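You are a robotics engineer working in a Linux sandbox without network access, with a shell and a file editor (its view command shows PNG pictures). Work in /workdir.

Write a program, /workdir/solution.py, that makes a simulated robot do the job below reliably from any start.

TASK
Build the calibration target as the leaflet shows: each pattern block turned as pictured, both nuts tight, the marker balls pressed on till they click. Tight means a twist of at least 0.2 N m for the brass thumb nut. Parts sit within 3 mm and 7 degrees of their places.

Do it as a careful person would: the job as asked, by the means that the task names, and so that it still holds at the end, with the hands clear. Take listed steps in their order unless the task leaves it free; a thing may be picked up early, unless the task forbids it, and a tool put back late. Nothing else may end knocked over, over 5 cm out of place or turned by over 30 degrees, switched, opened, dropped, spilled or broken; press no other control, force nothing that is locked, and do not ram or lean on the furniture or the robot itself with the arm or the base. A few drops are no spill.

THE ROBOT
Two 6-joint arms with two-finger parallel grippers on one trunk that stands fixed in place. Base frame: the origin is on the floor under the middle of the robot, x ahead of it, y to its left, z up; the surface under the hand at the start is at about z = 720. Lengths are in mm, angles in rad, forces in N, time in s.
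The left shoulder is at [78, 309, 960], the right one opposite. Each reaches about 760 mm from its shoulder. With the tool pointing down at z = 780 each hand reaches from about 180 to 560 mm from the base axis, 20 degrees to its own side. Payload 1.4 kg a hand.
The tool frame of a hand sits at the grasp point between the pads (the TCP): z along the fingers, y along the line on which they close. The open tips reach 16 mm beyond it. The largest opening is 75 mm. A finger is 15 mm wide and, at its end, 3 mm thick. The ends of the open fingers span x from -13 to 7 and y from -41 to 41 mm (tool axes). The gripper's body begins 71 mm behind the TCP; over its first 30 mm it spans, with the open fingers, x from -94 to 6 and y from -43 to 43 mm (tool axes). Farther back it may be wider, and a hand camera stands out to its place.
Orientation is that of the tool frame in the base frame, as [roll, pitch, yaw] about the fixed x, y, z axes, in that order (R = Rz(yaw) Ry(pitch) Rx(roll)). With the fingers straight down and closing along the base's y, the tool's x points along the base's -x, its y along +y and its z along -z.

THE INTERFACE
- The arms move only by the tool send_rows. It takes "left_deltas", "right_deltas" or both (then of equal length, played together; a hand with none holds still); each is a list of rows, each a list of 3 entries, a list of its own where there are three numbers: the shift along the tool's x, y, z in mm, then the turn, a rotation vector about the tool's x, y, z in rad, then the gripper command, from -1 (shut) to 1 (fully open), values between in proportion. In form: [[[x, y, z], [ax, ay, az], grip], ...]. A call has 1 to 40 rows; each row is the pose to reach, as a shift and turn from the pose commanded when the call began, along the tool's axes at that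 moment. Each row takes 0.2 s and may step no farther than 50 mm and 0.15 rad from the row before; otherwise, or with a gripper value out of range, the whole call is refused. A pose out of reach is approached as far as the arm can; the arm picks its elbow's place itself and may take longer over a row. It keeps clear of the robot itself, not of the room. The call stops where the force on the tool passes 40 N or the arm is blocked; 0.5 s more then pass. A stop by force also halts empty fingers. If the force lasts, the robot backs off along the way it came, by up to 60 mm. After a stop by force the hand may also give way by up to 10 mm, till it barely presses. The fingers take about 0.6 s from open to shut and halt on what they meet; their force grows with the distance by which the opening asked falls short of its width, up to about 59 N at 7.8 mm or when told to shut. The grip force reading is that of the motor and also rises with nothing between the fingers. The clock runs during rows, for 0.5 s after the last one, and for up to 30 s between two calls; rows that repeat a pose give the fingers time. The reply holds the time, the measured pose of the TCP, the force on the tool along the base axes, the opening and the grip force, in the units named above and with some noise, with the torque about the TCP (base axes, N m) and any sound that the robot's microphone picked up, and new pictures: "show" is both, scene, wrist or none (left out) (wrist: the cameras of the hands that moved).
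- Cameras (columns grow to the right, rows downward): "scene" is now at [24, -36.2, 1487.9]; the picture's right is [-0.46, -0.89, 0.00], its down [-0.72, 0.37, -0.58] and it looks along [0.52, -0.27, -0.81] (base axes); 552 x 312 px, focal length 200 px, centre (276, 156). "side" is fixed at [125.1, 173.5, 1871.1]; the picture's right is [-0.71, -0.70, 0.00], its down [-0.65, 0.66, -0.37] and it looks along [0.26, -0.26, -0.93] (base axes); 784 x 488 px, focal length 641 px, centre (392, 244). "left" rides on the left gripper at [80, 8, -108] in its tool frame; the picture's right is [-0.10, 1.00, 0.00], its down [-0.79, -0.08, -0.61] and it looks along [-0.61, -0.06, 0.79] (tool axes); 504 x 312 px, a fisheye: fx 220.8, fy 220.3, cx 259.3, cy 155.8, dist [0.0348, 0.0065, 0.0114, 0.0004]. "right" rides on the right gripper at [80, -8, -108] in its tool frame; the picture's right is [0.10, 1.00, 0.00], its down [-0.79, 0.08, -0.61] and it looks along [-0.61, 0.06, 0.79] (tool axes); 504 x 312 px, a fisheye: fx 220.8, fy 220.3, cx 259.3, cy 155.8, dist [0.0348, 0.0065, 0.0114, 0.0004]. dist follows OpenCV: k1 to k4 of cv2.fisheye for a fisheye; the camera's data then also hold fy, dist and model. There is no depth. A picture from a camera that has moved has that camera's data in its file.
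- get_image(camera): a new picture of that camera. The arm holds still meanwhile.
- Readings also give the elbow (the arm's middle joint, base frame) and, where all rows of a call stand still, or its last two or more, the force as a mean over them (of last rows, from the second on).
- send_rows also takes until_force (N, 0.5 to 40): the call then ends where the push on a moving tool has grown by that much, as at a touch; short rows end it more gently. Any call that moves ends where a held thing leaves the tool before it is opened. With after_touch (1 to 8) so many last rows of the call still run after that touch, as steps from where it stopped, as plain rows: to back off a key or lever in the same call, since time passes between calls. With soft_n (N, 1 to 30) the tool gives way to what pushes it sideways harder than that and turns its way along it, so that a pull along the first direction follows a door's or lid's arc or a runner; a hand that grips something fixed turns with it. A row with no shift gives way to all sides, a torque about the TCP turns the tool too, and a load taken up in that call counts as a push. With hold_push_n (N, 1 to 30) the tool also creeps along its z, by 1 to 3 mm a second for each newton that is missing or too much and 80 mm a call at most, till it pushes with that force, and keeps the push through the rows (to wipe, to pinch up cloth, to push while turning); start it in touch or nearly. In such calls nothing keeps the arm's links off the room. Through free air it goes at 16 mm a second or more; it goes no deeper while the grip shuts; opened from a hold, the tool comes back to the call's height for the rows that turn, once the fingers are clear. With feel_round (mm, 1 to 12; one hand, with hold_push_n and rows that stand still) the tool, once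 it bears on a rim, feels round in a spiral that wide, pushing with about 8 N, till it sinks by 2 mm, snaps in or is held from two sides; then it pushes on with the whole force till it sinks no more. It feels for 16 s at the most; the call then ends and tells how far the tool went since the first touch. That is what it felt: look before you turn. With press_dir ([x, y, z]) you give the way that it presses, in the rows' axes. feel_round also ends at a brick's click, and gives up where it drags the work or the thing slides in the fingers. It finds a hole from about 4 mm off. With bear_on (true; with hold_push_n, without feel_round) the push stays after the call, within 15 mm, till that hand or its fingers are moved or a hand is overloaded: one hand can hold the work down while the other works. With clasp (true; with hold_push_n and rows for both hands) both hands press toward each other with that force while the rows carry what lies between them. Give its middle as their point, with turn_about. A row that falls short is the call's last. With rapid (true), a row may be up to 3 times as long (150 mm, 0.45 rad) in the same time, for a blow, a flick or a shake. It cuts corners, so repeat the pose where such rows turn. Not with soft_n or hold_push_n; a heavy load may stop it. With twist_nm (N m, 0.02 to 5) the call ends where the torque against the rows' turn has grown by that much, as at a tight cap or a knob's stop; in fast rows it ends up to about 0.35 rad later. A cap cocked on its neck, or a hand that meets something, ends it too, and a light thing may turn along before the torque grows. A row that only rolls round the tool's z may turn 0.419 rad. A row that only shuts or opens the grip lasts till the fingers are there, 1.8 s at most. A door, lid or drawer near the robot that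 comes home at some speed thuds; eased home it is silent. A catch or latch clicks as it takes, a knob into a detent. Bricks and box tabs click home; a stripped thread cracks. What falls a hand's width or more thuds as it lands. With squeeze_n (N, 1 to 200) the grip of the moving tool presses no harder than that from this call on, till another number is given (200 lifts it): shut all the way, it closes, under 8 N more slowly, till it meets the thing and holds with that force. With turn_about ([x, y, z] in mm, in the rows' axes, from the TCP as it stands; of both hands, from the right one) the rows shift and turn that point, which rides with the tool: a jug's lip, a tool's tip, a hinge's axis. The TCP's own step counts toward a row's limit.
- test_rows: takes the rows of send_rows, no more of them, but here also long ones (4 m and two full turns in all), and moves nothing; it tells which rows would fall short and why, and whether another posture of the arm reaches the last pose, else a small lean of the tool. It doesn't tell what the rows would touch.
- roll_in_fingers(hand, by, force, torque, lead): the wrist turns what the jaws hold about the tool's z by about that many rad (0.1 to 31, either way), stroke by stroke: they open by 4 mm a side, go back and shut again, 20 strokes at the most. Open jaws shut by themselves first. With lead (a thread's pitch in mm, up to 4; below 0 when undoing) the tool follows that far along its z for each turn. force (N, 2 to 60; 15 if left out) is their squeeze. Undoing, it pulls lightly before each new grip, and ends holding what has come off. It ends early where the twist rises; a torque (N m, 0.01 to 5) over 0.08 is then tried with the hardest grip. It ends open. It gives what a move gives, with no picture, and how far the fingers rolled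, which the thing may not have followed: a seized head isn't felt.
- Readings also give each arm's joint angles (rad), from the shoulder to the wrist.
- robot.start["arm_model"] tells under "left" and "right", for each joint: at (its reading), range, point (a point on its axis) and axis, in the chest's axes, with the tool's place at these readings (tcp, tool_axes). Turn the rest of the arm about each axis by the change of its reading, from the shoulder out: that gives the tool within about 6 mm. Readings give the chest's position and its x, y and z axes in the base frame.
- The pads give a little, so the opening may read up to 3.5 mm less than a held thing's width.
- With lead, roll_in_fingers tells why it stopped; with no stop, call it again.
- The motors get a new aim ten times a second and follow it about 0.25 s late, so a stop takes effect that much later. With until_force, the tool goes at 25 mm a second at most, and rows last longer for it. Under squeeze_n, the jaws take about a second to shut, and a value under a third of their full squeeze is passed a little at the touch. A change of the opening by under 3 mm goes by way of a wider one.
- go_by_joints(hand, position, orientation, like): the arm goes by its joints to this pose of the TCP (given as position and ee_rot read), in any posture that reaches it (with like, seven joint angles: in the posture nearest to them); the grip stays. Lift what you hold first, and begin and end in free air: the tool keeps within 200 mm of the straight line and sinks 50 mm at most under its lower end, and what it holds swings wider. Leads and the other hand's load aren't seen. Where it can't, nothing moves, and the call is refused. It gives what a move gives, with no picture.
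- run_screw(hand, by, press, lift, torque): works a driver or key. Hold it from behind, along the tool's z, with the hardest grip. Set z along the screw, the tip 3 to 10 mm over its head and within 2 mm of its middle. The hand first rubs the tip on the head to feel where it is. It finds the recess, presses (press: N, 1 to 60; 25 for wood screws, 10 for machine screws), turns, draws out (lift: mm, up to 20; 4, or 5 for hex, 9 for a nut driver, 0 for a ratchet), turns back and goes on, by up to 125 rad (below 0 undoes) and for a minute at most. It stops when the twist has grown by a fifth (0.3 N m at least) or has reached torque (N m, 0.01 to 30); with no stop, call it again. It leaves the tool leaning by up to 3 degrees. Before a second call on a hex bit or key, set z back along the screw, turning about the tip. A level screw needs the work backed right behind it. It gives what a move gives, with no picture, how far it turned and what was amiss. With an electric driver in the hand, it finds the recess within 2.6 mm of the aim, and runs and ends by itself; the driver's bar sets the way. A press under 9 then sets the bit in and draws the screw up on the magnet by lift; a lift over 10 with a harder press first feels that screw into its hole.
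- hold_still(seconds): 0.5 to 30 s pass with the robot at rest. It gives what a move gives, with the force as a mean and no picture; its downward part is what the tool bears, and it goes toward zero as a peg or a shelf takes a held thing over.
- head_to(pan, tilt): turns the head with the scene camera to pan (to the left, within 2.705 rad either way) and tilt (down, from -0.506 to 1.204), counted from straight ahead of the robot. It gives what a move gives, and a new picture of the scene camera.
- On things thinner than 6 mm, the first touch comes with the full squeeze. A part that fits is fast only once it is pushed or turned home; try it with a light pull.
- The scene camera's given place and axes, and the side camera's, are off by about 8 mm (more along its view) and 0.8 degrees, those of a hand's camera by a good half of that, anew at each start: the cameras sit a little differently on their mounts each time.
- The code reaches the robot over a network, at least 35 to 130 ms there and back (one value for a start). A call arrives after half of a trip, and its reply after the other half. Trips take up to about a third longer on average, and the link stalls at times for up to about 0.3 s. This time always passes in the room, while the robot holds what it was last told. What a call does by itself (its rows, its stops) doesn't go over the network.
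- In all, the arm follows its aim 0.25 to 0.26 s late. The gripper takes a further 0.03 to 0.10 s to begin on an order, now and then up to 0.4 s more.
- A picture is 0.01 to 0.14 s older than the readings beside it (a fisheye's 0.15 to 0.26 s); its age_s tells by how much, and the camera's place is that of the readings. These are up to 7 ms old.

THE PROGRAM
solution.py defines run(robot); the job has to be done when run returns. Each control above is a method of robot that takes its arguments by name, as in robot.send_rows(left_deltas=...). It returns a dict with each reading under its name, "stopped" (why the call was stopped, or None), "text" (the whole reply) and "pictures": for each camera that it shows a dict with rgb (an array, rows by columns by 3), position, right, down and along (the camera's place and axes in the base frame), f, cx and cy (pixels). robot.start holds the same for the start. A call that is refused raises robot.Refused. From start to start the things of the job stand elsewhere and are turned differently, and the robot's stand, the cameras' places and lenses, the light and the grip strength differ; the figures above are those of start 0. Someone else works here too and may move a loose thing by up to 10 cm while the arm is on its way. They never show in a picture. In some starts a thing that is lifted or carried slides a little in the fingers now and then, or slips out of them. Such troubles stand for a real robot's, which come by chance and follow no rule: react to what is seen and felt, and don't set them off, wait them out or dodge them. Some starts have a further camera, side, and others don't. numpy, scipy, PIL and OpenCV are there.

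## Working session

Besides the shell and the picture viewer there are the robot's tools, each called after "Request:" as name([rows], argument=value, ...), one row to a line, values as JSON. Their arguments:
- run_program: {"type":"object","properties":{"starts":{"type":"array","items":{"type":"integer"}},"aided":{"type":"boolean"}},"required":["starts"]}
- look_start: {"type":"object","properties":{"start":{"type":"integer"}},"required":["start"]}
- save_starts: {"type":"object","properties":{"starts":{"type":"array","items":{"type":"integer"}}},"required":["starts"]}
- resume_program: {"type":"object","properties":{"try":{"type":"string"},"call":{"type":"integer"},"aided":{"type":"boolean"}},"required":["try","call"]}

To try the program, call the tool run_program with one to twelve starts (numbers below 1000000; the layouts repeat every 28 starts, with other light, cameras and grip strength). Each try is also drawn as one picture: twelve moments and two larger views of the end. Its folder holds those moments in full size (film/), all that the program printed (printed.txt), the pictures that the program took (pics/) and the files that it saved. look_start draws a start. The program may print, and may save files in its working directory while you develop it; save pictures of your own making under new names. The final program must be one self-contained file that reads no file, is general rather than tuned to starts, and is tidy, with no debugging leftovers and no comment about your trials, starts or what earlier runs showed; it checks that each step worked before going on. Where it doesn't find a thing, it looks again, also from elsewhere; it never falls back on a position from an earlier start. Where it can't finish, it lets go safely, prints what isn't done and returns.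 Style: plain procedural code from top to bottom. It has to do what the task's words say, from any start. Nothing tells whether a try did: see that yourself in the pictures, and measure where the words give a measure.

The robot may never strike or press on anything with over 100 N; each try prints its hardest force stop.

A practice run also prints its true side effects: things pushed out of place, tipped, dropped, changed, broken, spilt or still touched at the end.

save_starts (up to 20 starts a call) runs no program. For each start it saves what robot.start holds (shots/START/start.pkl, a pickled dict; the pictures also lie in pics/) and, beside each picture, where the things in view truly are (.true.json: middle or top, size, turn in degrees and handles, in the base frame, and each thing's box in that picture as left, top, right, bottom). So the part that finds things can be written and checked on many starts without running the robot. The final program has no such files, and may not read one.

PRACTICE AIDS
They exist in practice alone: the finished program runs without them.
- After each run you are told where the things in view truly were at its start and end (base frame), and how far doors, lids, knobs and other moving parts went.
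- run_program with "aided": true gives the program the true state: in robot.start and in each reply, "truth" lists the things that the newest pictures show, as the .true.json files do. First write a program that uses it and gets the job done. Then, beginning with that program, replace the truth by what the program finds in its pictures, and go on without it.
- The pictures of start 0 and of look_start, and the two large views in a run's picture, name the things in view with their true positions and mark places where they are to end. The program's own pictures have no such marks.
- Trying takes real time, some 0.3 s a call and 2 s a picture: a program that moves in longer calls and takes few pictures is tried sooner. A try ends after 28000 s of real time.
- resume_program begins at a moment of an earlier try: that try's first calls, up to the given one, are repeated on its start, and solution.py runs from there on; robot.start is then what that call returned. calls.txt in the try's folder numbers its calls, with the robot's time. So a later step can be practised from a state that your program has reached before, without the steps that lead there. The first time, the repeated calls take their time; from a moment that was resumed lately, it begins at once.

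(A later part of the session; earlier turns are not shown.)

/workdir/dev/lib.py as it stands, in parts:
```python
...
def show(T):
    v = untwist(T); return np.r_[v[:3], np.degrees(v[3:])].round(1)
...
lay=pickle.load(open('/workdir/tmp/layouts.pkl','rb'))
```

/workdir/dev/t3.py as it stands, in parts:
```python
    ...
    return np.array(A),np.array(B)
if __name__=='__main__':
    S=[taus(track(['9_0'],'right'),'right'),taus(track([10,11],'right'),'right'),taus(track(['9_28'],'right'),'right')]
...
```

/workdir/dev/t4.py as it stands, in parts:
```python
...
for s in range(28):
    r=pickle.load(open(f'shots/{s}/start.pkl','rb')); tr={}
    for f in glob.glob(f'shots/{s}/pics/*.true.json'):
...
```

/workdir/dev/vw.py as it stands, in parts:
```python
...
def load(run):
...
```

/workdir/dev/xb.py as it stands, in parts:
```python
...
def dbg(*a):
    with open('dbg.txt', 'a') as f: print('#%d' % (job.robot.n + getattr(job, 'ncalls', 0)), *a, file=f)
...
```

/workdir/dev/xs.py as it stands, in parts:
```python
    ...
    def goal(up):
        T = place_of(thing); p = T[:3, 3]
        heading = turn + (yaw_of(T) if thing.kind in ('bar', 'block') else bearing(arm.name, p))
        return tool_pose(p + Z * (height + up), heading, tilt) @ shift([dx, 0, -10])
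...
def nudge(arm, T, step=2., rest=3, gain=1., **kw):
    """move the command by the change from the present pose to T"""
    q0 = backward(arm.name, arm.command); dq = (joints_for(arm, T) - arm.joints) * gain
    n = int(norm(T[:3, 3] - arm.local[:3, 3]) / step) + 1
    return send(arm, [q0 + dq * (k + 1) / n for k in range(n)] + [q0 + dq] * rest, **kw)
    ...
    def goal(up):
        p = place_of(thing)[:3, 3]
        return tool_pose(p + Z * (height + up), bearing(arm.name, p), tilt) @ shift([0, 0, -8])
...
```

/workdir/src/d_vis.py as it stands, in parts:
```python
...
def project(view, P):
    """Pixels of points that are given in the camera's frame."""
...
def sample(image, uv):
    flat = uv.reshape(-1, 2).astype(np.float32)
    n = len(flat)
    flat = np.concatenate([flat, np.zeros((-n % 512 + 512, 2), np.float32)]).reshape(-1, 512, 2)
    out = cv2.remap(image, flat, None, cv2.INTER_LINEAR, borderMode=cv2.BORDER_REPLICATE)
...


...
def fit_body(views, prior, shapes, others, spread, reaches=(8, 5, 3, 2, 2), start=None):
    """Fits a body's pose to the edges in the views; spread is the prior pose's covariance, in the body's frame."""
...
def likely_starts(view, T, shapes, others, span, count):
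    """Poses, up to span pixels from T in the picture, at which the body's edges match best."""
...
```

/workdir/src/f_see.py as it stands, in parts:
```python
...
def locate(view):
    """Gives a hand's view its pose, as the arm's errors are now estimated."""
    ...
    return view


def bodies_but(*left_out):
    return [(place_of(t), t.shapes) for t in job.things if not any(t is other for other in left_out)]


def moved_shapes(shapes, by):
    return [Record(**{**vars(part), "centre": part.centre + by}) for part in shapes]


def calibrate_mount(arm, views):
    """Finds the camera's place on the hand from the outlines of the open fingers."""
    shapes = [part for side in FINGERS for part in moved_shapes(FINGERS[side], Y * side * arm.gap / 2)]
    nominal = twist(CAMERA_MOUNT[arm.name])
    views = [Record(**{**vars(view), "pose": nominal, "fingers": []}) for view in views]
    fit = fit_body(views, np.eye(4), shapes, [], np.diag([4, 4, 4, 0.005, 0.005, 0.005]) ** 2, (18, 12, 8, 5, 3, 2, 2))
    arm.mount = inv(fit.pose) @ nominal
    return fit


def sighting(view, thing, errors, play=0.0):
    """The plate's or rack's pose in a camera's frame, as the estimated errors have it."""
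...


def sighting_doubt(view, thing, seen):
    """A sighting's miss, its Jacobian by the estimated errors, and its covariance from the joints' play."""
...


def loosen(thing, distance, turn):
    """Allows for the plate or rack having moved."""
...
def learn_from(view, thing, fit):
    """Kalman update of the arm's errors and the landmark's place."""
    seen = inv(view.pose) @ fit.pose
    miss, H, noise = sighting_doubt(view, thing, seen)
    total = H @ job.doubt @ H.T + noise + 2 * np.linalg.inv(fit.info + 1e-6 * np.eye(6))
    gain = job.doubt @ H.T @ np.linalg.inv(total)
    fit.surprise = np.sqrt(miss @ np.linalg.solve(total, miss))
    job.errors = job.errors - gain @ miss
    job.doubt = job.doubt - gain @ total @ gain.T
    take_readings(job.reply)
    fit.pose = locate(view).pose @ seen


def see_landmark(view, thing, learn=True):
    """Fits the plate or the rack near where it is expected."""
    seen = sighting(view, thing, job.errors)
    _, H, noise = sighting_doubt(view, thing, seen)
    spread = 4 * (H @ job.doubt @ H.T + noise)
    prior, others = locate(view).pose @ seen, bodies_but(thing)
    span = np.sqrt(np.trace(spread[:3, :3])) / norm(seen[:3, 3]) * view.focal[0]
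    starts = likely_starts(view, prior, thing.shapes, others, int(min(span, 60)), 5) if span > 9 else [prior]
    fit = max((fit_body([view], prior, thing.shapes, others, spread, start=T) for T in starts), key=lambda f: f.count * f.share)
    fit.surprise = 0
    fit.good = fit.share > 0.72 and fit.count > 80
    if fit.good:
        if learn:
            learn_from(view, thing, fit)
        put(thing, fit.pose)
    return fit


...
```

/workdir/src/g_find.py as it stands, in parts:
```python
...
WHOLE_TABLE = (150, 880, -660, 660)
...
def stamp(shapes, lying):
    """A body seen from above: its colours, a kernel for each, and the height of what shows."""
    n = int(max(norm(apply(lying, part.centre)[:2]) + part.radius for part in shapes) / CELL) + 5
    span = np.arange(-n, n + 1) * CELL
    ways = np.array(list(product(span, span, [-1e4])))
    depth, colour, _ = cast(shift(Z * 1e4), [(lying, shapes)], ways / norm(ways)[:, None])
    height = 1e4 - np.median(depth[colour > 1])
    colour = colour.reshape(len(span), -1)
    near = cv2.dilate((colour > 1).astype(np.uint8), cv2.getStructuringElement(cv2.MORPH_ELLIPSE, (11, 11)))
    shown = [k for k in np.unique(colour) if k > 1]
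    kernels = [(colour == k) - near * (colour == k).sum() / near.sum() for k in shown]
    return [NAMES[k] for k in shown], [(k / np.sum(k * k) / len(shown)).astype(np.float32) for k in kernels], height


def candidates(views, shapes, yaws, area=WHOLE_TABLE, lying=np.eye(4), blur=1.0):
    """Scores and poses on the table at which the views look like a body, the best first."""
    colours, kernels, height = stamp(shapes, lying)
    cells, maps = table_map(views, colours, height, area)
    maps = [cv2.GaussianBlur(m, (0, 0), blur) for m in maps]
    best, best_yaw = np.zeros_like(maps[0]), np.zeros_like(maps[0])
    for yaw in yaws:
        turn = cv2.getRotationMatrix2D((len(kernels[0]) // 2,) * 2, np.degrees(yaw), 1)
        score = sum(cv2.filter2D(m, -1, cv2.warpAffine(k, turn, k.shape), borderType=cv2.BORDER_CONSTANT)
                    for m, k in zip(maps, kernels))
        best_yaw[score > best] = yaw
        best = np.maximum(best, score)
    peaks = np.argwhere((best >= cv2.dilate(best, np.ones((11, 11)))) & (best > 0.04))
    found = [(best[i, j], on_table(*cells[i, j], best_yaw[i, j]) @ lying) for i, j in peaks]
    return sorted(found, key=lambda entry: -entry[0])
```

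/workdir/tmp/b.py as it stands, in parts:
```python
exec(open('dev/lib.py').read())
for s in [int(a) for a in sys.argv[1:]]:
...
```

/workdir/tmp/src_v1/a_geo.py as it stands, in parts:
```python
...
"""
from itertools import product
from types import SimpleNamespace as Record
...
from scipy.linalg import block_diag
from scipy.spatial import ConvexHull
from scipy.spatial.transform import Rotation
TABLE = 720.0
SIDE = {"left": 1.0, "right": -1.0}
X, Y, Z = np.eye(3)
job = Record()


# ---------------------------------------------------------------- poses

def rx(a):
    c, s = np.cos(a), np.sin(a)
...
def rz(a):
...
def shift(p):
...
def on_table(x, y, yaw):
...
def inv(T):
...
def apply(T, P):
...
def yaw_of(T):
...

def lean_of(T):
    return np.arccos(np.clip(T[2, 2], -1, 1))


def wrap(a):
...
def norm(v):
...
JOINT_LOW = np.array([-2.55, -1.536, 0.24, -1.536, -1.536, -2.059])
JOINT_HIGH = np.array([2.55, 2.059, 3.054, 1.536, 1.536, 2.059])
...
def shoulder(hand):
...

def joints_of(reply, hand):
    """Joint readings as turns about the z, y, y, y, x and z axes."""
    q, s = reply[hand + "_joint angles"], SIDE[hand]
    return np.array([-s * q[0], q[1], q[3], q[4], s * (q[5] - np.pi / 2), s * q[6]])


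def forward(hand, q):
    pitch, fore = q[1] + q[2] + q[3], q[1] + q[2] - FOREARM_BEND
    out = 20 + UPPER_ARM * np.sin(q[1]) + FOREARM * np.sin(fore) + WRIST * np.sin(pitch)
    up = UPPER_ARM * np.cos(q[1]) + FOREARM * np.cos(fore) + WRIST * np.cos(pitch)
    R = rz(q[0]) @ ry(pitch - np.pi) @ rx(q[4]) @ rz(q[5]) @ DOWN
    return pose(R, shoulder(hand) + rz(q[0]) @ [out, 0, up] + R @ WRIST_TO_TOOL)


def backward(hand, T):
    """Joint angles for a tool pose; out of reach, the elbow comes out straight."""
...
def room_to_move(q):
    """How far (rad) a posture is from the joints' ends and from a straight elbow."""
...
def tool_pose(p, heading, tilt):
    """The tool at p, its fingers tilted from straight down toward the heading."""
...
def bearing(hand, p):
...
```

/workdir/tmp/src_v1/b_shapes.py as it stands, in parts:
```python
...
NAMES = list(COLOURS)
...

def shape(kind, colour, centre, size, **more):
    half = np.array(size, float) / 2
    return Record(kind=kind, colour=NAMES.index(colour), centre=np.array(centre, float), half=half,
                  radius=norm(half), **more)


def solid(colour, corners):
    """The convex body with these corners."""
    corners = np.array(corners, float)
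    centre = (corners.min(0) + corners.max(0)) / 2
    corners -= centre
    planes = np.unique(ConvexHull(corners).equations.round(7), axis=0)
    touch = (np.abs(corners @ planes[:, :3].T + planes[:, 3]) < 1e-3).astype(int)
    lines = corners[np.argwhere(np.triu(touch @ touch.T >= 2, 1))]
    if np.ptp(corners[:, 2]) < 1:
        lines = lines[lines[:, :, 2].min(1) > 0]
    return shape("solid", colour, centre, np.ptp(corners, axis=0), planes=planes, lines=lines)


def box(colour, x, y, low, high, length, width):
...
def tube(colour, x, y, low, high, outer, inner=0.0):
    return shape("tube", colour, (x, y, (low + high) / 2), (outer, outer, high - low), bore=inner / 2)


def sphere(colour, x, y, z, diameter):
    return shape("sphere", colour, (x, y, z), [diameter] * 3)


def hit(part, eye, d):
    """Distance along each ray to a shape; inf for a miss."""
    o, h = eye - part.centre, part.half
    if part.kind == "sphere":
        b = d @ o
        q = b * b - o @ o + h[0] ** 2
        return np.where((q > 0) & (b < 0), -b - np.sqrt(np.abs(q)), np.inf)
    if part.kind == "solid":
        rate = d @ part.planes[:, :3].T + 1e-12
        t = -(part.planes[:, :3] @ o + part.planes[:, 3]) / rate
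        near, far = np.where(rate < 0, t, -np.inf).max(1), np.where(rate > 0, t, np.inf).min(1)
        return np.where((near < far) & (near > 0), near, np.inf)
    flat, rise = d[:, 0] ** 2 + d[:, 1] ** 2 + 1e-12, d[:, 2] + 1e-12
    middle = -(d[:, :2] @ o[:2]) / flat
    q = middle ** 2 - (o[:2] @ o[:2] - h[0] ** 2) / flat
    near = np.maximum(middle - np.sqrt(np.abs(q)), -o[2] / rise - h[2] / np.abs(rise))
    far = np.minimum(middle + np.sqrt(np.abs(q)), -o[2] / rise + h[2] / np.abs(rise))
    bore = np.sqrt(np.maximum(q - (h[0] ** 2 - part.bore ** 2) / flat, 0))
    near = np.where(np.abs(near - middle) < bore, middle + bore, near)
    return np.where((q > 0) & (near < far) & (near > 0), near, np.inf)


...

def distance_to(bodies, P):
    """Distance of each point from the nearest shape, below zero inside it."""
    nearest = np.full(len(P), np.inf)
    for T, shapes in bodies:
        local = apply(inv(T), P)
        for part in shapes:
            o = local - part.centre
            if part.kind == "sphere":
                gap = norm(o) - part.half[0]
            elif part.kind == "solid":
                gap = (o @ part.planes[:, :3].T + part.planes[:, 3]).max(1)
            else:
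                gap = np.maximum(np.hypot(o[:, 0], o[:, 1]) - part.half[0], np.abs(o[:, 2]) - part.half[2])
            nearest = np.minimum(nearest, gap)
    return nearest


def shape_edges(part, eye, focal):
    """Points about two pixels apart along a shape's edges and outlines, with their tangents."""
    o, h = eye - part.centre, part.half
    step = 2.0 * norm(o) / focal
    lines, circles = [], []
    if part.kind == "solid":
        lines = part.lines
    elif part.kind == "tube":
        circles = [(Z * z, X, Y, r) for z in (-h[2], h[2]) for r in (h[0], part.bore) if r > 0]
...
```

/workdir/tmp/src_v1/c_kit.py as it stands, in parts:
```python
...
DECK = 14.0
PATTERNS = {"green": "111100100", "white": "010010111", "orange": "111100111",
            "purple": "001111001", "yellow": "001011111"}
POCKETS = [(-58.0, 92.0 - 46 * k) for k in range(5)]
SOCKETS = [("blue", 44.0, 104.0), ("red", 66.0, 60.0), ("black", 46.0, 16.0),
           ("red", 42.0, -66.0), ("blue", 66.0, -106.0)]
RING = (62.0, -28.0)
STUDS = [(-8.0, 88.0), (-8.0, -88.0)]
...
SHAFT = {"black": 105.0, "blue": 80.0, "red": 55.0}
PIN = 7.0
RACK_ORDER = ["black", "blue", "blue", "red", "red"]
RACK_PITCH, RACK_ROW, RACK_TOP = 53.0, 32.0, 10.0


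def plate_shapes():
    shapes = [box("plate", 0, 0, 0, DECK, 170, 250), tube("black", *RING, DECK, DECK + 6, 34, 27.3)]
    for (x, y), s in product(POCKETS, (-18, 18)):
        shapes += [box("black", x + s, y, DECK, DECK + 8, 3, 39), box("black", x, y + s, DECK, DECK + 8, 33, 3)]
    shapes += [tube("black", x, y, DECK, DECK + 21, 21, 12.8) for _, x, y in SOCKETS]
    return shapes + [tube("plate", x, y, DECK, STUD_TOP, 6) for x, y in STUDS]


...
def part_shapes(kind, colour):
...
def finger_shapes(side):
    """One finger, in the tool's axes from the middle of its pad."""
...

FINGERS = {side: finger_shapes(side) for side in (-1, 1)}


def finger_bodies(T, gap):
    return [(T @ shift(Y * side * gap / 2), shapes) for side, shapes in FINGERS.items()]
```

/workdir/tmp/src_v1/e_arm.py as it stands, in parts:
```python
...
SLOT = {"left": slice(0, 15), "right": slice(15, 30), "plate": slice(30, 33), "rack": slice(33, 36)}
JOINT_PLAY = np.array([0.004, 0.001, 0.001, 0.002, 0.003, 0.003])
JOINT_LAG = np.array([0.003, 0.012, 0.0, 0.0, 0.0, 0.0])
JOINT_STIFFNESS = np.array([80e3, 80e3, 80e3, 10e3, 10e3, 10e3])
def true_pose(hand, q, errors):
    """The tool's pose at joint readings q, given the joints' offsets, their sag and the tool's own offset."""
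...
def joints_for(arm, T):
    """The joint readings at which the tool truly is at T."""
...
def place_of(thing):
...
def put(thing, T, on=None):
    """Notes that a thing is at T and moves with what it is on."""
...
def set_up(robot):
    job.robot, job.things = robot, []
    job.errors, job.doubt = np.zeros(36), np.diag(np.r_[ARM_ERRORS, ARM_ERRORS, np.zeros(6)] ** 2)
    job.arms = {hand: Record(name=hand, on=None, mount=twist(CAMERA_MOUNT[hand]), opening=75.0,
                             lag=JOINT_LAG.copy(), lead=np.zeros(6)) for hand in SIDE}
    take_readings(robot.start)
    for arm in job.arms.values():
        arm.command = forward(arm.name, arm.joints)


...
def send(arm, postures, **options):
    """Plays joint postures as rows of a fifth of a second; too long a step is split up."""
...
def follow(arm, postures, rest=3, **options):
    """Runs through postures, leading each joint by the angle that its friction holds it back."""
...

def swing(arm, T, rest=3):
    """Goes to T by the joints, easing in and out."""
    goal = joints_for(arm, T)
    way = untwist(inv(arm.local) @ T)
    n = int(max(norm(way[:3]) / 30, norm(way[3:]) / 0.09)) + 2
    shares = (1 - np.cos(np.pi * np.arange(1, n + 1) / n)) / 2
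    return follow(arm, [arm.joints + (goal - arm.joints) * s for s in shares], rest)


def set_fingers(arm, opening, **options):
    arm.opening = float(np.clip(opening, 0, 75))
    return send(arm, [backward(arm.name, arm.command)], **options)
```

```bash
cd /workdir; python3 - <<'E'
s=open('src/b_shapes.py').read()
s=s.replace('''    return shape("solid", colour, centre, np.ptp(corners, axis=0), planes=planes, lines=lines)''','''    return shape("solid", colour, centre, corners, planes=planes, lines=lines)''')
s=s.replace('''def shape(kind, colour, centre, size, **more):
    half = np.array(size, float) / 2
    return Record(kind=kind, colour=NAMES.index(colour), centre=np.array(centre, float), half=half,
                  radius=norm(half), **more)''','''DRUM = np.array([rz(k * np.pi / 6) @ [1, 0, z] for k in range(12) for z in (-1, 1)]) / 2


def shape(kind, colour, centre, corners, **more):
    return Record(kind=kind, colour=NAMES.index(colour), centre=np.array(centre, float), corners=corners,
                  half=corners.max(0), radius=norm(corners).max(), **more)''').replace('float)\n\n\nDRUM','float)\nDRUM')
s=s.replace("(outer, outer, high - low), bore","DRUM * [outer, outer, high - low], bore").replace("[diameter] * 3)","DRUM * diameter)")
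a=s.index('def distance_to'); b=s.index('def shape_edges'); s=s[:a]+s[b:]
s=s.replace('''def hit(part''','''def corners_of(shapes):
    return np.concatenate([part.centre + part.corners for part in shapes])


def moved_shapes(shapes, by):
    return [Record(**{**vars(part), "centre": part.centre + by}) for part in shapes]


def hit(part''')
open('src/b_shapes.py','w').write(s)

s=open('src/c_kit.py').read()
s=s.replace('''RACK_ORDER = ["black", "blue", "blue", "red", "red"]
''','')
s=s.replace('''

def plate_shapes''','''
# width: across the grip; sides: ways to grip it, seen from above; alike: turns in which it looks the same;
# rim: how far above its seat it enters; rest: how far above its seat it comes to rest by itself.
KINDS = {
    "bar": Record(width=22.0, sides=2, alike=2, rim=26.0, rest=0.0),
    "nut": Record(width=24.5, sides=24, alike=24, rim=12.0, rest=5.5),
    "block": Record(width=31.5, sides=4, alike=1, rim=8.0, rest=0.0),
    "level": Record(width=25.5, sides=24, alike=24, rim=6.0, rest=0.0),
    "post": Record(width=12.0, sides=24, alike=24, rim=21.0, rest=0.0),
    "ball": Record(width=21.0, sides=24, alike=24, rim=7.0, rest=0.0),
}


def leaflet_steps():
    """Every part's seat on the plate, in the leaflet's order; short posts come before tall ones."""
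    sockets = sorted(SOCKETS, key=lambda socket: (SHAFT[socket[0]], socket[2]))
    seats = [("bar", "white", STUDS[0][0], 0, 0)] + [("nut", "brass", x, y, 14) for x, y in STUDS]
    seats += [("block", colour, x, y, 0) for colour, (x, y) in zip(PATTERNS, POCKETS)] + [("level", "lime", *RING, 0)]
    seats += [("post", colour, x, y, 0) for colour, x, y in sockets]
    seats += [("ball", "pearl", x, y, SHAFT[colour]) for colour, x, y in sockets]
    return [Record(kind=kind, colour=colour, on=job.plate, local=shift([x, y, DECK + z]), part=None)
            for kind, colour, x, y, z in seats]


def plate_shapes''')
s=s.replace('''FINGERS = {side: finger_shapes(side) for side in (-1, 1)}
''','''FINGERS = {side: finger_shapes(side) for side in (-1, 1)}
HAND = [box("black", -44, 0, -200, -71, 100, 86), box("black", 40, 0, -140, -112, 80, 24),
        box("black", 86, 0, -130, -99, 30, 40)]
''')
open('src/c_kit.py','w').write(s)

s=open('src/f_see.py').read()
a=s.index('def moved_shapes'); b=s.index('def calibrate_mount'); s=s[:a]+s[b:]
a=s.index('def see_landmark')
s=s[:a]+'''def best_fit(view, prior, shapes, others, spread):
    """Fits a body from as many first guesses as the prior's spread calls for."""
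    span = np.sqrt(np.trace(spread[:3, :3])) / norm((prior - view.pose)[:3, 3]) * view.focal[0]
    starts = likely_starts(view, prior, shapes, others, int(min(span, 60)), 4) if span > 9 else []
    return max((fit_body([view], prior, shapes, others, spread, start=T) for T in [prior] + starts),
               key=lambda fit: fit.count * fit.share)


def see_landmark(view, thing, learn=True):
    """Fits the plate, or the rack with what stands in it, near where it is expected."""
    seen = sighting(view, thing, job.errors)
    _, H, noise = sighting_doubt(view, thing, seen)
    riders = [t for t in job.things if t.on is thing and thing.kind == "rack"]
    shapes = thing.shapes + [part for t in riders for part in moved_shapes(t.shapes, t.local[:3, 3])]
    fit = best_fit(view, locate(view).pose @ seen, shapes, bodies_but(thing, *riders), 4 * (H @ job.doubt @ H.T + noise))
    dbg('   ', thing.kind, '%.2f/%d' % (fit.share, fit.count), show(fit.pose))
    if fit.share < 0.7 or fit.count < 80:
        return False
    if learn:
        learn_from(view, thing, fit)
    put(thing, fit.pose)
    return True


def note_landmark(thing, T, distance, turn):
    job.errors[SLOT[thing.kind]] = [*T[:2, 3], yaw_of(T)]
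    loosen(thing, distance, turn)
    put(thing, on_table(*job.errors[SLOT[thing.kind]]))


def new_thing(kind, colour):
    shapes = {"plate": plate_shapes, "rack": rack_shapes}[kind]() if kind in SLOT else part_shapes(kind, colour)
    job.things.append(Record(kind=kind, colour=colour, shapes=shapes, on=None, local=None))
    return job.things[-1]


STANDING = np.diag([6, 6, 1.5, 0.006, 0.006, 0.12]) ** 2
SEATED = np.diag([1, 1, 0.3, 0.002, 0.002, 0.02]) ** 2
HELD = np.diag([1, 1, 1, 0.015, 0.02, 0.015]) ** 2
SLID = np.diag([8, 1.5, 8, 0.03, 0.2, 0.03]) ** 2


def see_part(view, thing, prior, spread):
    fit = best_fit(view, prior, thing.shapes, bodies_but(thing), spread)
    dbg('   ', thing.kind, '%.2f/%d' % (fit.share, fit.count), show(inv(prior) @ fit.pose))
    fit.good = fit.share > 0.5 and fit.count > 12
    return fit
'''
s=s.replace("for t in job.things if not any(t is other for other in left_out)]","for t in job.things\n            if t.local is not None and not any(t is other for other in left_out)]")
s=s.replace("    fit.surprise = np.sqrt(miss @ np.linalg.solve(total, miss))\n","")
open('src/f_see.py','w').write(s)

s=open('src/g_find.py').read()
s=s.replace("(k / np.sum(k * k) / len(shown))","(k / np.sum(k * k))")
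s=s.replace('''        score = sum(cv2.filter2D(m, -1, cv2.warpAffine(k, turn, k.shape), borderType=cv2.BORDER_CONSTANT)
                    for m, k in zip(maps, kernels))''','''        scores = [cv2.filter2D(m, -1, cv2.warpAffine(k, turn, k.shape), borderType=cv2.BORDER_CONSTANT)
                  for m, k in zip(maps, kernels)]
        score = np.maximum(scores, 0).prod(0) ** (1 / len(scores))''')
s+='''

def shows(view, T):
    return sample(view.unhidden, project(view, apply(inv(view.pose), [T[:3, 3] + 12 * Z])))[0] > 0.9


def search(views, thing, area=WHOLE_TABLE):
    """Looks for a part that stands on the table and notes where it is."""
    kind, taken, found = KINDS[thing.kind], relief(bodies_but(thing), 1), []
    yaws = np.arange(0, 2 * np.pi / kind.alike - 0.01, 6 / thing.shapes[0].radius)
    free = [(score, T) for score, T in candidates(views, thing.shapes, yaws, area) if headroom(taken, T, [Z]) > 0]
    for score, T in free[:4]:
        near = sorted((view for view in views if shows(view, T)), key=lambda view: norm((view.pose - T)[:3, 3]))
        fits = [see_part(view, thing, T, STANDING) for view in near[:2]]
        if fits and np.mean([fit.share for fit in fits]) > 0.55:
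            found.append((score * np.mean([fit.share for fit in fits]), max(fits, key=lambda fit: fit.share).pose))
    if found:
        put(thing, flat(max(found, key=lambda entry: entry[0])[1]))
    dbg('search', thing.kind, thing.colour, [round(float(a), 2) for a, _ in found], found and show(thing.local))
    return bool(found)
'''
open('src/g_find.py','w').write(s)

s=open('src/a_geo.py').read()
s=s.replace('''def lean_of''','''def flat(T):
    return on_table(*T[:2, 3], yaw_of(T))


def lean_of''')
a=s.index('def joints_of'); b=s.index('def forward'); s=s[:a]+s[b:]
s=s.replace('''job = Record()
''','''job = Record()


class Setback(Exception):
    """A step didn't work and has to be begun again."""
''')
open('src/a_geo.py','w').write(s)

s=open('src/e_arm.py').read()
s=s.replace("lag=JOINT_LAG.copy(), lead","load=None, lead").replace("arm.lag","JOINT_LAG").replace("job.robot, job.things = robot, []","job.robot, job.things, job.keep_off = robot, [], [(np.eye(4), [ARM_BOARD])]")
s=s.replace('''JOINT_PLAY =''','''ARM_BOARD = box("black", 0, 0, 850, 895, 360, 850)
JOINT_PLAY =''')
a=s.index('def swing'); b=s.index('def set_fingers')
s=s[:a]+'''def nudge(arm, T):
    """A small move that keeps the command's present lead over the joints."""
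    start, change = backward(arm.name, arm.command), joints_for(arm, T) - arm.joints
    n = int(norm((T - arm.local)[:3, 3]) / 2) + 1
    return send(arm, [start + change * min(k / n, 1) for k in range(1, n + 4)])


'''+s[b:]
open('src/e_arm.py','w').write(s)
E
cat > src/h_plan.py <<'E'


# ---------------------------------------------------------------- keeping clear

GRID_CORNER, GRID_SIZE = np.array([100, -750]), np.array([850, 1500])


def relief(bodies, margin):
    """Heights of the bodies on a 1 mm grid, each body widened by the margin."""
    heights = np.full(GRID_SIZE, TABLE, np.float32)
    hulls = [apply(T, part.centre + part.corners) for T, shapes in bodies + job.keep_off for part in shapes]
    for corners in sorted(hulls, key=lambda corners: corners[:, 2].max()):
        outline = cv2.convexHull((corners[:, :2] - GRID_CORNER).round().astype(np.int32)[:, ::-1].copy())
        cv2.fillConvexPoly(heights, outline, corners[:, 2].max())
        cv2.polylines(heights, [outline], True, corners[:, 2].max(), 2 * margin)
    return heights


def headroom(heights, T, points):
    """How far the points of a body at T are above a relief at the least."""
    P = apply(T, points)
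    cells = np.clip((P[:, :2] - GRID_CORNER).round().astype(int), 0, GRID_SIZE - 1)
    return (P[:, 2] - heights[cells[:, 0], cells[:, 1]]).min()


def cloud(shapes, step):
    """The shapes' corners, and points about a step apart on the lines between them."""
    points = [part.centre + np.linspace(a, b, int(norm(b - a) / step) + 2)
              for part in shapes for a, b in combinations(part.corners, 2)]
    points = np.concatenate(points)
    return np.r_[corners_of(shapes), points[np.unique((points / step).round(), axis=0, return_index=True)[1]]]


FINGER_CLOUD, HAND_CLOUD = cloud(FINGERS[1], 9), cloud(HAND, 22)


def finger_cloud(opening):
    finger = FINGER_CLOUD + Y * opening / 2
    return np.r_[finger, finger * [1, -1, 1]]


def eased(n):
    return (1 - np.cos(np.pi * np.arange(1, n + 1) / n)) / 2


def reachable_joints(arm, T):
    return np.clip(joints_for(arm, T), JOINT_LOW + 0.04, JOINT_HIGH - 0.04)


def climb(arm, T, start, end):
    """Postures for a straight move between two heights above T."""
    n = int(abs(end - start) / 9) + 2 if abs(end - start) > 1 else 0
    return [reachable_joints(arm, shift(Z * (start + (end - start) * s)) @ T) for s in eased(n)]


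def route(arm, goal):
    """Postures that lead up, across and down to the goal, as low as the things in between allow."""
    start, heights = arm.local, relief(bodies_but(arm.load), 18)
    points = np.r_[finger_cloud(max(arm.gap, arm.opening)), HAND_CLOUD]
    if arm.load:
        points = np.r_[points, apply(arm.load.local, cloud(arm.load.shapes, 12))]
    for level in np.arange(min(start[2, 3], goal[2, 3], 1000), 1001, 8):
        up, down = max(level - start[2, 3], 0), max(level - goal[2, 3], 0)
        A, B = shift(Z * up) @ start, shift(Z * down) @ goal
        a, b = reachable_joints(arm, A), reachable_joints(arm, B)
        n = int(max(norm((B - A)[:3, 3]) / 24, np.abs(b - a).max() / 0.08)) + 3
        across = [a + (b - a) * s for s in eased(n)]
        if all(headroom(heights, true_pose(arm.name, q, job.errors), points) > 16 for q in [a] + across):
            break
    return climb(arm, start, 0, up) + across + climb(arm, goal, down, 0)


def travel(arm, goal):
    for other in job.arms.values():
        if other is not arm:
            park(other)
    arm.parked = False
    if not follow(arm, route(arm, goal), rest=4):
        raise Setback(f"the {arm.name} arm was stopped: {job.reply['stopped']}")


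def lookout(arm, reach, height, inward, turn, tilt):
    """A tool pose given from the arm's shoulder; angles count toward the other arm."""
    s = -SIDE[arm.name]
    return tool_pose(shoulder(arm.name) + rz(s * inward) @ [reach, 0, height - 960], s * (inward + turn), tilt)


def park(arm):
    if not arm.parked:
        arm.parked = follow(arm, route(arm, lookout(arm, 255, 950, -0.1, 0.3, 0.1)))


# ---------------------------------------------------------------- choosing grips

TILTS = (0.0, 0.15, 0.3, 0.45, 0.6, 0.72, 0.82, 0.9)
PAD = 10.0


def grip_heights(thing):
    if thing.kind == "post":
        return sorted({max(SHAFT[thing.colour] - 45, 43), SHAFT[thing.colour] - 12})
    return [{"bar": 11.5, "nut": 13.0, "block": 19.5, "level": 17.0, "ball": 18.0}[thing.kind]]


def strain(arm, T):
    """A cost that grows toward the ends of the arm's range."""
    room = room_to_move(joints_for(arm, T))
    return 0.004 / room ** 2 if room > 0.055 else np.inf


def surroundings(*left_out):
    return {margin: relief(bodies_but(*left_out), margin) for margin in (2, 7, 15)}


def crowding(around, T, fingers):
    """A cost for the hand being near other things."""
    if headroom(around[2], T, fingers) < 0.5 or headroom(around[7], T, HAND_CLOUD) < 4:
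        return np.inf
    return 0.15 * (headroom(around[7], T, fingers) < 0.5) + 0.15 * (headroom(around[15], T, HAND_CLOUD) < 14)


def grips(thing, T, around, play):
    """The ways to hold a thing that is at T, with the jaws opened by play: (cost, tool pose) for each kind of hold."""
    kind, ways = KINDS[thing.kind], {}
    fingers = finger_cloud(kind.width + play)
    for arm, height, tilt, side in product(job.arms.values(), grip_heights(thing), TILTS, range(kind.sides)):
        tool = T @ tool_pose(Z * height, 2 * np.pi * side / kind.sides, tilt) @ shift(-Z * PAD)
        askew = wrap(np.arctan2(-tool[0, 1], tool[1, 1]) - bearing(arm.name, T[:3, 3]))
        cost = (tilt - 0.2) ** 2 + 0.04 * askew ** 2 + 0.002 * height
        hold = arm.name, height, tilt, side % (kind.sides // kind.alike)
        if abs(askew) < 2.2 and cost < ways.get(hold, [np.inf])[0]:
            cost += strain(arm, tool)
            cost += crowding(around, tool, fingers) if cost < np.inf else 0
            if cost < ways.get(hold, [np.inf])[0]:
                ways[hold] = cost, tool
    return ways


def best_move(here, there):
    """The cheapest hold that works at both ends."""
    moves = [Record(cost=here[hold][0] + 1.5 * there[hold][0], arm=job.arms[hold[0]], pick=here[hold][1], drop=there[hold][1])
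             for hold in here if hold in there]
    return min(moves, key=lambda move: move.cost, default=Record(cost=np.inf))


def free_spots(thing, reserved):
    """Poses with room round them on the part of the table that the kit covers, the handiest first."""
    heights, points, now = relief(bodies_but(thing) + reserved, 26), cloud(thing.shapes[:1], 12), place_of(thing)[:3, 3]
    spots = np.array(list(product(range(270, 560, 25), np.arange(*job.kit_span, 25), [TABLE])))
    reach = np.min([norm((spots - shoulder(hand))[:, :2]) for hand in SIDE], 0)
    yaws = np.arange(0, 2 * np.pi / KINDS[thing.kind].alike - 0.01, np.pi / 6)
    for x, y, _ in spots[np.argsort(norm(spots - now) + 2 * np.abs(reach - 360))]:
        poses = [on_table(x, y, yaw) for yaw in yaws]
        yield from (T for T in poses if headroom(heights, T, points) > -0.5 and on_known_table(apply(T, points)))


def on_known_table(P):
    return P[:, 0].min() > 230 and job.kit_span[0] < P[:, 1].min() and P[:, 1].max() < job.kit_span[1]


def plan_set_down(thing, here, there, around, reserved=()):
    """A move to a free spot from which the thing's seat is reached well."""
    best = Record(cost=np.inf)
    for n, T in enumerate(free_spots(thing, list(reserved))):
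        ways = grips(thing, T, around, 16)
        move = best_move(here, ways)
        move.cost += min(best_move(ways, there).cost, 5) + 0.001 * norm((T - place_of(thing))[:3, 3])
        if move.cost < best.cost:
            best, move.goal = move, Record(on=None, local=T)
        if n * KINDS[thing.kind].sides > (300 if best.cost < 5 else 2400):
            break
    return best


def plan_move(thing, seat):
    """The move that takes a thing to its seat, or else to a spot where it can be gripped anew."""
    around = surroundings(thing)
    here, there = grips(thing, place_of(thing), around, 16), grips(thing, place_of(seat), around, 8)
    move = best_move(here, there)
    move.goal = seat
    gain = move.cost - 1.5 * min((cost for cost, _ in there.values()), default=0)
    if gain > 1.0 and thing.on is not job.rack:
        detour = plan_set_down(thing, here, there, around)
        if detour.cost < move.cost + 1.0:
            move = detour
    if move.cost == np.inf:
        raise Setback(f"no way to grip the {thing.kind}")
    return move


# ---------------------------------------------------------------- choosing where to work

def swept(A, B):
    """The ground that the plate covers on its way from A to B, as a body."""
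    corners = corners_of(job.plate.shapes[:1])
    return np.eye(4), [solid("plate", np.r_[apply(A, corners), apply(B, corners)])]


def loose_parts():
    return [t for t in job.things if t.kind in KINDS and t.on is None and t.local is not None]


def gap_to(body, thing):
    """Roughly, the distance over the table between a convex body and a thing."""
    part = body[1][0]
    walls = part.planes[np.abs(part.planes[:, 2]) < 0.1]
    P = apply(inv(body[0]) @ place_of(thing), thing.footprint) - part.centre
    return (P @ walls[:, :3].T + walls[:, 3]).max(1).min()


def reach_of(hand, T):
    return norm((T[:3, 3] - shoulder(hand))[:2])


def share_out(seats, plate_pose):
    """Gives each seat a part so that one arm reaches both as easily as can be; returns the cost."""
    parts = [t for t in job.things if t.kind in KINDS]
    costs = np.full((len(seats), len(parts)), 1e6)
    for (i, seat), (j, part) in product(enumerate(seats), enumerate(parts)):
        if (seat.kind, seat.colour) == (part.kind, part.colour):
            ends = [plate_pose @ seat.local] + ([place_of(part)] if part.local is not None else [])
            costs[i, j] = min(sum(np.exp((reach_of(hand, T) - 620) / 45) for T in ends) for hand in SIDE)
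    rows, columns = linear_sum_assignment(costs)
    for i, j in zip(rows, columns):
        seats[i].part = parts[j]
    return costs[rows, columns].sum()


def work_place(seats):
    """Where the plate should lie so that the arms reach all seats and can turn the nuts from straight above."""
    now, options = flat(place_of(job.plate)), []
    for x, y in product(range(370, 500, 15), range(-180, 181, 15)):
        T = on_table(x, y, yaw_of(now))
        cost = sum(np.exp((min(reach_of(hand, T @ shift([*stud, 0])) for hand in SIDE) - 435) / 15) for stud in STUDS)
        if cost < 20:
            way = swept(now, T)
            cost += share_out(seats, T) + 0.7 * sum(gap_to(way, part) < 22 for part in loose_parts())
            cost += 0.5 * max(min(gap_to(swept(now, now), job.rack), 20) - gap_to(way, job.rack), 0)
            cost += 0.04 * max(50 - gap_to(swept(T, T), job.rack), 0) + 0.004 * norm((T - now)[:3, 3])
            options.append((cost, T))
    T = min(options, key=lambda option: option[0])[1]
    share_out(seats, T)
    return T


def widest_stroke(seat):
    """The arm that can turn a nut farthest in one go, and the headings from which and to which it turns."""
    around, fingers, best = surroundings(seat.part), finger_cloud(42), (None, 0, 0)
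    for arm in job.arms.values():
        first = None
        for heading in bearing(arm.name, place_of(seat)[:3, 3]) + np.arange(1.8, -1.81, -0.1):
            T = nut_grip(seat, heading, 5)
            free = room_to_move(joints_for(arm, T)) > 0.08 and crowding(around, T, fingers) == 0
            first = (heading if first is None else first) if free else None
            if free and first - heading > best[1] - best[2]:
                best = arm, first, heading
    return best


def nut_grip(seat, heading, height):
    """The upright tool with its fingertips so high above the nut's seat."""
    return tool_pose(place_of(seat)[:3, 3] + Z * height, heading, 0) @ shift([1.5, 0, -17])
E
sed -i 's/^from itertools import product/from itertools import combinations, product/; s/^from scipy.spatial import ConvexHull/from scipy.optimize import linear_sum_assignment\nfrom scipy.spatial import ConvexHull/' src/a_geo.py
sed -i 's/load=None, lead/load=None, parked=False, lead/' src/e_arm.py
sed -i 's/shapes=shapes, on=None, local=None))/shapes=shapes, footprint=cloud(shapes[:1], 12), on=None, local=None))/' src/f_see.py
sed -i 's/cloud(thing.shapes\[:1\], 12), place_of/thing.footprint, place_of/' src/h_plan.py
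echo 'def dbg(*a): pass' >> dev/lib.py
cat > dev/dry.py <<'E'
exec(open('dev/lib.py').read())
def world(s):
    set_up(Record(start=pickle.load(open(f'shots/{s}/start.pkl','rb')))); P,K,tr=lay[s]
    job.plate=new_thing('plate','plate'); note_landmark(job.plate,P,0,0); job.rack=new_thing('rack','wood'); note_landmark(job.rack,K,0,0)
    job.keep_off.append((P,[box('black',220,0,0,320,190,440)]))
    for k,c in enumerate(["black", "blue", "blue", "red", "red"]):
        put(new_thing('post',c),K@shift([RACK_ROW,(k-2)*RACK_PITCH,RACK_TOP]),job.rack); put(new_thing('ball','pearl'),K@shift([-RACK_ROW,(k-2)*RACK_PITCH,RACK_TOP]),job.rack)
    for t in tr:
        c = t['name'].split()[0]; T = on_table(*t['centre'][:2], np.radians(t['yaw'] + 90))
        k=('block',c) if 'block' in t['name'] else {'striped':('bar','white'),'round':('level','lime'),'brass':('nut','brass')}.get(c)
        if k: put(new_thing(*k),T)
    ys=np.concatenate([apply(place_of(t),t.footprint)[:,1] for t in job.things]); job.kit_span=ys.min(),ys.max()
def tl(T): return round(np.degrees(np.arccos(-T[2,2])))
if __name__=='__main__':
  for s in [int(a) for a in sys.argv[1:]]:
    t0=time.time(); world(s); seats=leaflet_steps(); W=work_place(seats); way=swept(place_of(job.plate),W)
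    out=[f'{s}: {lay[s][0][0,3]:.0f},{lay[s][0][1,3]:.0f}->{W[0,3]:.0f},{W[1,3]:.0f} rack {gap_to(way,job.rack):.0f}/{gap_to(swept(W,W),job.rack):.0f} clear']
    for seat in seats:
        t=seat.part
        if t.on is None and gap_to(way,t)<22:
            ar=surroundings(t); m=plan_set_down(t,grips(t,place_of(t),ar,16),grips(t,W@seat.local,surroundings(*job.things),8),ar,[way])
            out.append(f'{t.kind[:2]}{m.cost:.1f}')
            if m.cost<np.inf: put(t,m.goal.local)
    put(job.plate,W); out.append('|')
    for seat in seats:
        t=seat.part
        for k in range(4):
            try: m=plan_move(t,seat)
            except Setback: out.append('FAIL'+t.kind); break
            out.append(f'{t.kind[0]}{m.arm.name[0].upper()}{tl(m.pick)}'+('' if m.goal is seat else '>')+(f'({m.cost:.1f})' if m.cost>1.5 else ''))
            if m.goal is seat: break
            put(t,m.goal.local)
        put(t,place_of(seat),job.plate)
        if t.kind=='nut': a,f,l=widest_stroke(seat); out.append(f'[{a and a.name[0]}{f-l:.1f}]')
    print(*out,round(time.time()-t0))
E
export OMP_NUM_THREADS=1 OPENBLAS_NUM_THREADS=1; python3 dev/dry.py $(seq 0 13) > tmp/o1 2>&1 & python3 dev/dry.py $(seq 14 27) > tmp/o2 2>&1; wait; cat tmp/o1 tmp/o2
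```

```text
0: 546,-96->370,-75 rack 23/45 clear ba0.6 nu0.4 bl0.6 bl0.5 | bR17 nR17 [l3.6] nR17 [r3.6] bR9 bR34 bR9 bR9 bR9 lR17 pL26 pL17 pL34 pL26 pL26 bL26 bL17 bR34 bL17 bL17 7
1: 538,16->370,-15 rack 30/59 clear ba0.6 bl0.5 bl0.7 bl0.6 | bR9 nR17 [l3.6] nR17 [r3.6] bR17 bL9 bR17> bR9 bR9 bR9 lR17 pL17 pL17 pL26 pL17 pL17 bL17 bL17 bL26 bL17 bL17 8
2: 562,78->370,75 rack 43/44 clear ba0.7 nu0.4 bl0.7 | bL17 nL17 [l3.6] nR9 [l3.6] bR47>(2.0) bR17 bR9 bL17 bL9 bR9 lR17 pL17 pL17 pL17 pL9 pL17 bL17 bL9 bL17 bL9 bL17 8
3: 536,-104->370,-75 rack 24/25 clear ba0.6 nu0.4 bl0.7 | bL17 nR17 [l3.6] nR9 [r3.6] bR9 bR17> bR9 bR9 bR17 bR9 lR9 pL26 pL17 pL34 pL17 pL17 bL26 bL17 bR26 bL17 bL17 6
4: 542,-64->370,-15 rack 47/46 clear ba0.9 bl0.6 le0.5 | bR9 nR17 [l3.6] nR9 [r3.6] bR26> bR17 bR17 bR0 bR9 bR26> bR9 lR17 pL26 pL26 pL26 pL17 pL17 bL17 bL17 bL26 bL17 bL17 9
5: 590,-98->370,-75 rack 39/39 clear ba0.5 nu0.3 bl0.5 | bL9 nR17 [l3.6] nR9 [r3.6] bR9 bR9 bR34> bR9 bR9 bR34 lR17 pL26 pL17 pL34 pL17 pL17 bL26 bL17 bR26 bL17 bL17 7
6: 620,-88->370,-30 rack 20/31 clear ba0.6 bl0.6 bl0.8 | bL17 nR17 [l3.6] nR17 [r3.6] bR34> bR17 bR9 bR0 bR9 bR9 lR34 pL26 pL17 pL26 pL17 pL26 bL26 bL17 bL34 bL17 bL17 7
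7: 526,-98->370,-60 rack 23/23 clear bl0.6 | FAILbar nR17 [l3.6] nR9 [r3.6] bL9 bR9 bR9 bR9 bR26> bR9 lR17 pL26 pL17 pL34 pL17 pL17 bL26 bL17 bR26 bL17 bL17 5
8: 584,-52->370,-60 rack 42/46 clear ba0.6 bl0.7 bl0.6 | bR9 nR17 [l3.6] nR17 [r3.6] bL9 bL9 bR9 bR17 bR17 lR34 pL26 pL17 pL34 pL17 pL17 bL26 bL17 bR26 bL9 bL17 6
9: 638,20->370,0 rack 45/59 clear ba0.3 bl0.6 bl0.7 | bR9 nR26 [l3.6] FAILnut [r3.6] bL9 bR34> bR9 bR52>(2.7) bR9 bR9 bR9 lR47>(2.1) lR17 pL17 pL17 pL26 pL17 pL17 bL17 bL17 bL26 bL17 bL17 16
10: 552,58->370,45 rack 59/67 clear ba0.6 bl0.6 | bR17 nR17 [l3.6] nR17 [l3.6] bL9 bR9 bR17 bL17> bL17 bR17 lR17 pL17 pL17 pL17 pL9 pL17 bL17 bL17 bL17 bL9 bL17 5
11: 590,-40->370,-45 rack 51/54 clear ba0.7 bl0.5 le0.5 | bR9 nR17 [l3.6] nR9 [r3.6] bR9 bR17 bR9> bR9 bR9 bR26 lR17 pL26 pL17 pL34 pL17 pL17 bL26 bL17 bR26 bL17 bL17 8
12: 552,-2->370,-30 rack 39/53 clear ba1.3 nu0.4 bl0.6 | bL17 nR34 [l3.6] nR9 [r3.6] bR9 bR26> bR9 bR9 bR9 bR9 lR17 pL17 pL17 pL26 pL17 pL17 bL17 bL17 bR26 bL17 bL17 7
13: 638,40->370,-30 rack 10/73 clear ba0.5 bl0.6 bl0.7 bl2.9 | bL9 nR26 [l3.6] nR9 [r3.6] bR17 bR17 bR9 bR9 bL17 lR17 pL17 pL17 pL26 pL17 pL17 bL17 bL17 bL34 bL17 bL17 6
14: 538,-138->370,-150 rack 12/45 clear ba0.7 le0.4 | bR17 nR9 [l3.6] nR17 [r3.6] bR9 bR9 bR9 bR34 bR9 lR9 pL41 pL26 pR34 pL26 pL26 bR17 bL26 bR26 bL17 bL26 6
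15: 582,-116->370,-75 rack 50/45 clear ba0.7 nu0.4 bl0.6 le0.6 | bR9 nR17 [l3.6] nR17 [r3.6] bR0 bR9 bR9 bR9 bR17 lR17 pL26 pL17 pL34 pL17 pL17 bL26 bL17 bR26 bL17 bL17 8
16: 522,-8->370,0 rack 31/34 clear ba1.2 bl0.6 | bR17 nR17 [l3.6] nR26 [r3.6] bR0 bR9 bR9 bR9 bR9 lR17 pL17 pL17 pL26 pL17 pL17 bL17 bL17 bL26 bL17 bL17 6
17: 578,-44->370,-75 rack 20/43 clear bl0.6 bl0.7 bl0.5 | bL26 nR17 [l3.6] nR34 [r3.6] bR9 bR9 bR9 bR9 bR41 lR17 pL26 pL17 pL34 pL17 pL17 bL26 bL17 bR26 bL17 bL17 7
18: 600,-94->370,-105 rack 39/48 clear ba0.6 nu0.3 bl0.5 | bR9 nR17 [l3.6] nR17 [r3.6] bR9 bR9 bR17> bR9 bR9 bR34> bR9 lR52>(2.7) lR17 pL34 pL17 pR34 pL17 pL17 bL34 bL17 bR26 bL17 bL26 9
19: 620,-102->370,-75 rack 47/44 clear ba0.6 bl0.5 le0.5 | bL9 nR41>(1.6) nR17 [l3.6] FAILnut [r3.6] bR9 bR17 bR9 bR26> bR9 bR9 lR9 pL26 pL17 pL34 pL17 pL17 bL26 bL17 bR26 bL17 bL17 15
20: 540,-46->370,-30 rack 52/52 clear ba0.5 bl0.8 | bR9 nR17 [l3.6] nR9 [r3.6] bR0 bR34> bR9 bR0 bR26> bR9 bR17 lR17 pL17 pL17 pL26 pL17 pL17 bL17 bL17 bL34 bL17 bL17 7
21: 592,-142->370,-165 rack 36/48 clear ba0.4 bl0.6 bl0.6 bl0.7 | bR9 nR9 [l3.6] nR26 [r3.6] bR9 bR9 bR9 bR9 bR9 lR26 pL41 pL26 pR26 pL17 pR26 bR26 bL26 bR17 bL17 bR17 8
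22: 554,-8->370,-30 rack 28/50 clear ba0.6 bl0.5 | bL9 nR17 [l3.6] nR9 [r3.6] bR17 bR9> bR9 bL9 bR9 bR34 lR34 pL17 pL17 pL26 pL17 pL17 bL17 bL17 bL34 bL17 bL17 7
23: 632,-4->370,0 rack 36/36 clear ba0.5 blinf bl0.7 | bR9 nR17 [l3.6] nR26 [r3.6] bR26> bR17 FAILblock bR47>(2.0) bR9 bR9 bR9 lR17 pL17 pL17 pL26 pL17 pL17 bL17 bL17 bL26 bL9 bL17 23
24: 616,52->370,60 rack 67/67 clear ba0.6 le0.5 | bL9 nL17 [l3.6] nR26 [l3.6] bR17 bR17 bR9 bR26 bR9 lR17 pL17 pL17 pL17 pL9 pL17 bL17 bL17 bL17 bL9 bL17 5
25: 588,52->370,30 rack 43/52 clear ba0.7 nu0.4 bl0.5 | bL17 nR17 [l3.6] nR9 [l3.6] bR17 bR17 bR9 bR9 bR47>(1.8) bR9 lR34 pL17 pL17 pL17 pL17 pL17 bL17 bL17 bL26 bL9 bL17 7
26: 548,-58->370,-60 rack 42/45 clear ba1.1 nu0.4 bl0.6 bl0.6 le0.5 | bR9 nR17 [l3.6] nR9 [r3.6] bL9 bR9 bR9 bR0 bR9 lR17 pL26 pL17 pL34 pL17 pL17 bL26 bL17 bR26 bL17 bL17 8
27: 604,-90->370,-75 rack 22/31 clear ba0.8 nu0.3 bl0.7 bl0.7 | bR9 nR17 [l3.6] nR9 [r3.6] bR9 bR26> bR17 bR9 bR9 bR9 lR17 pL26 pL26 pL34 pL17 pL17 bL26 bL17 bR26 bL17 bL17 9
```

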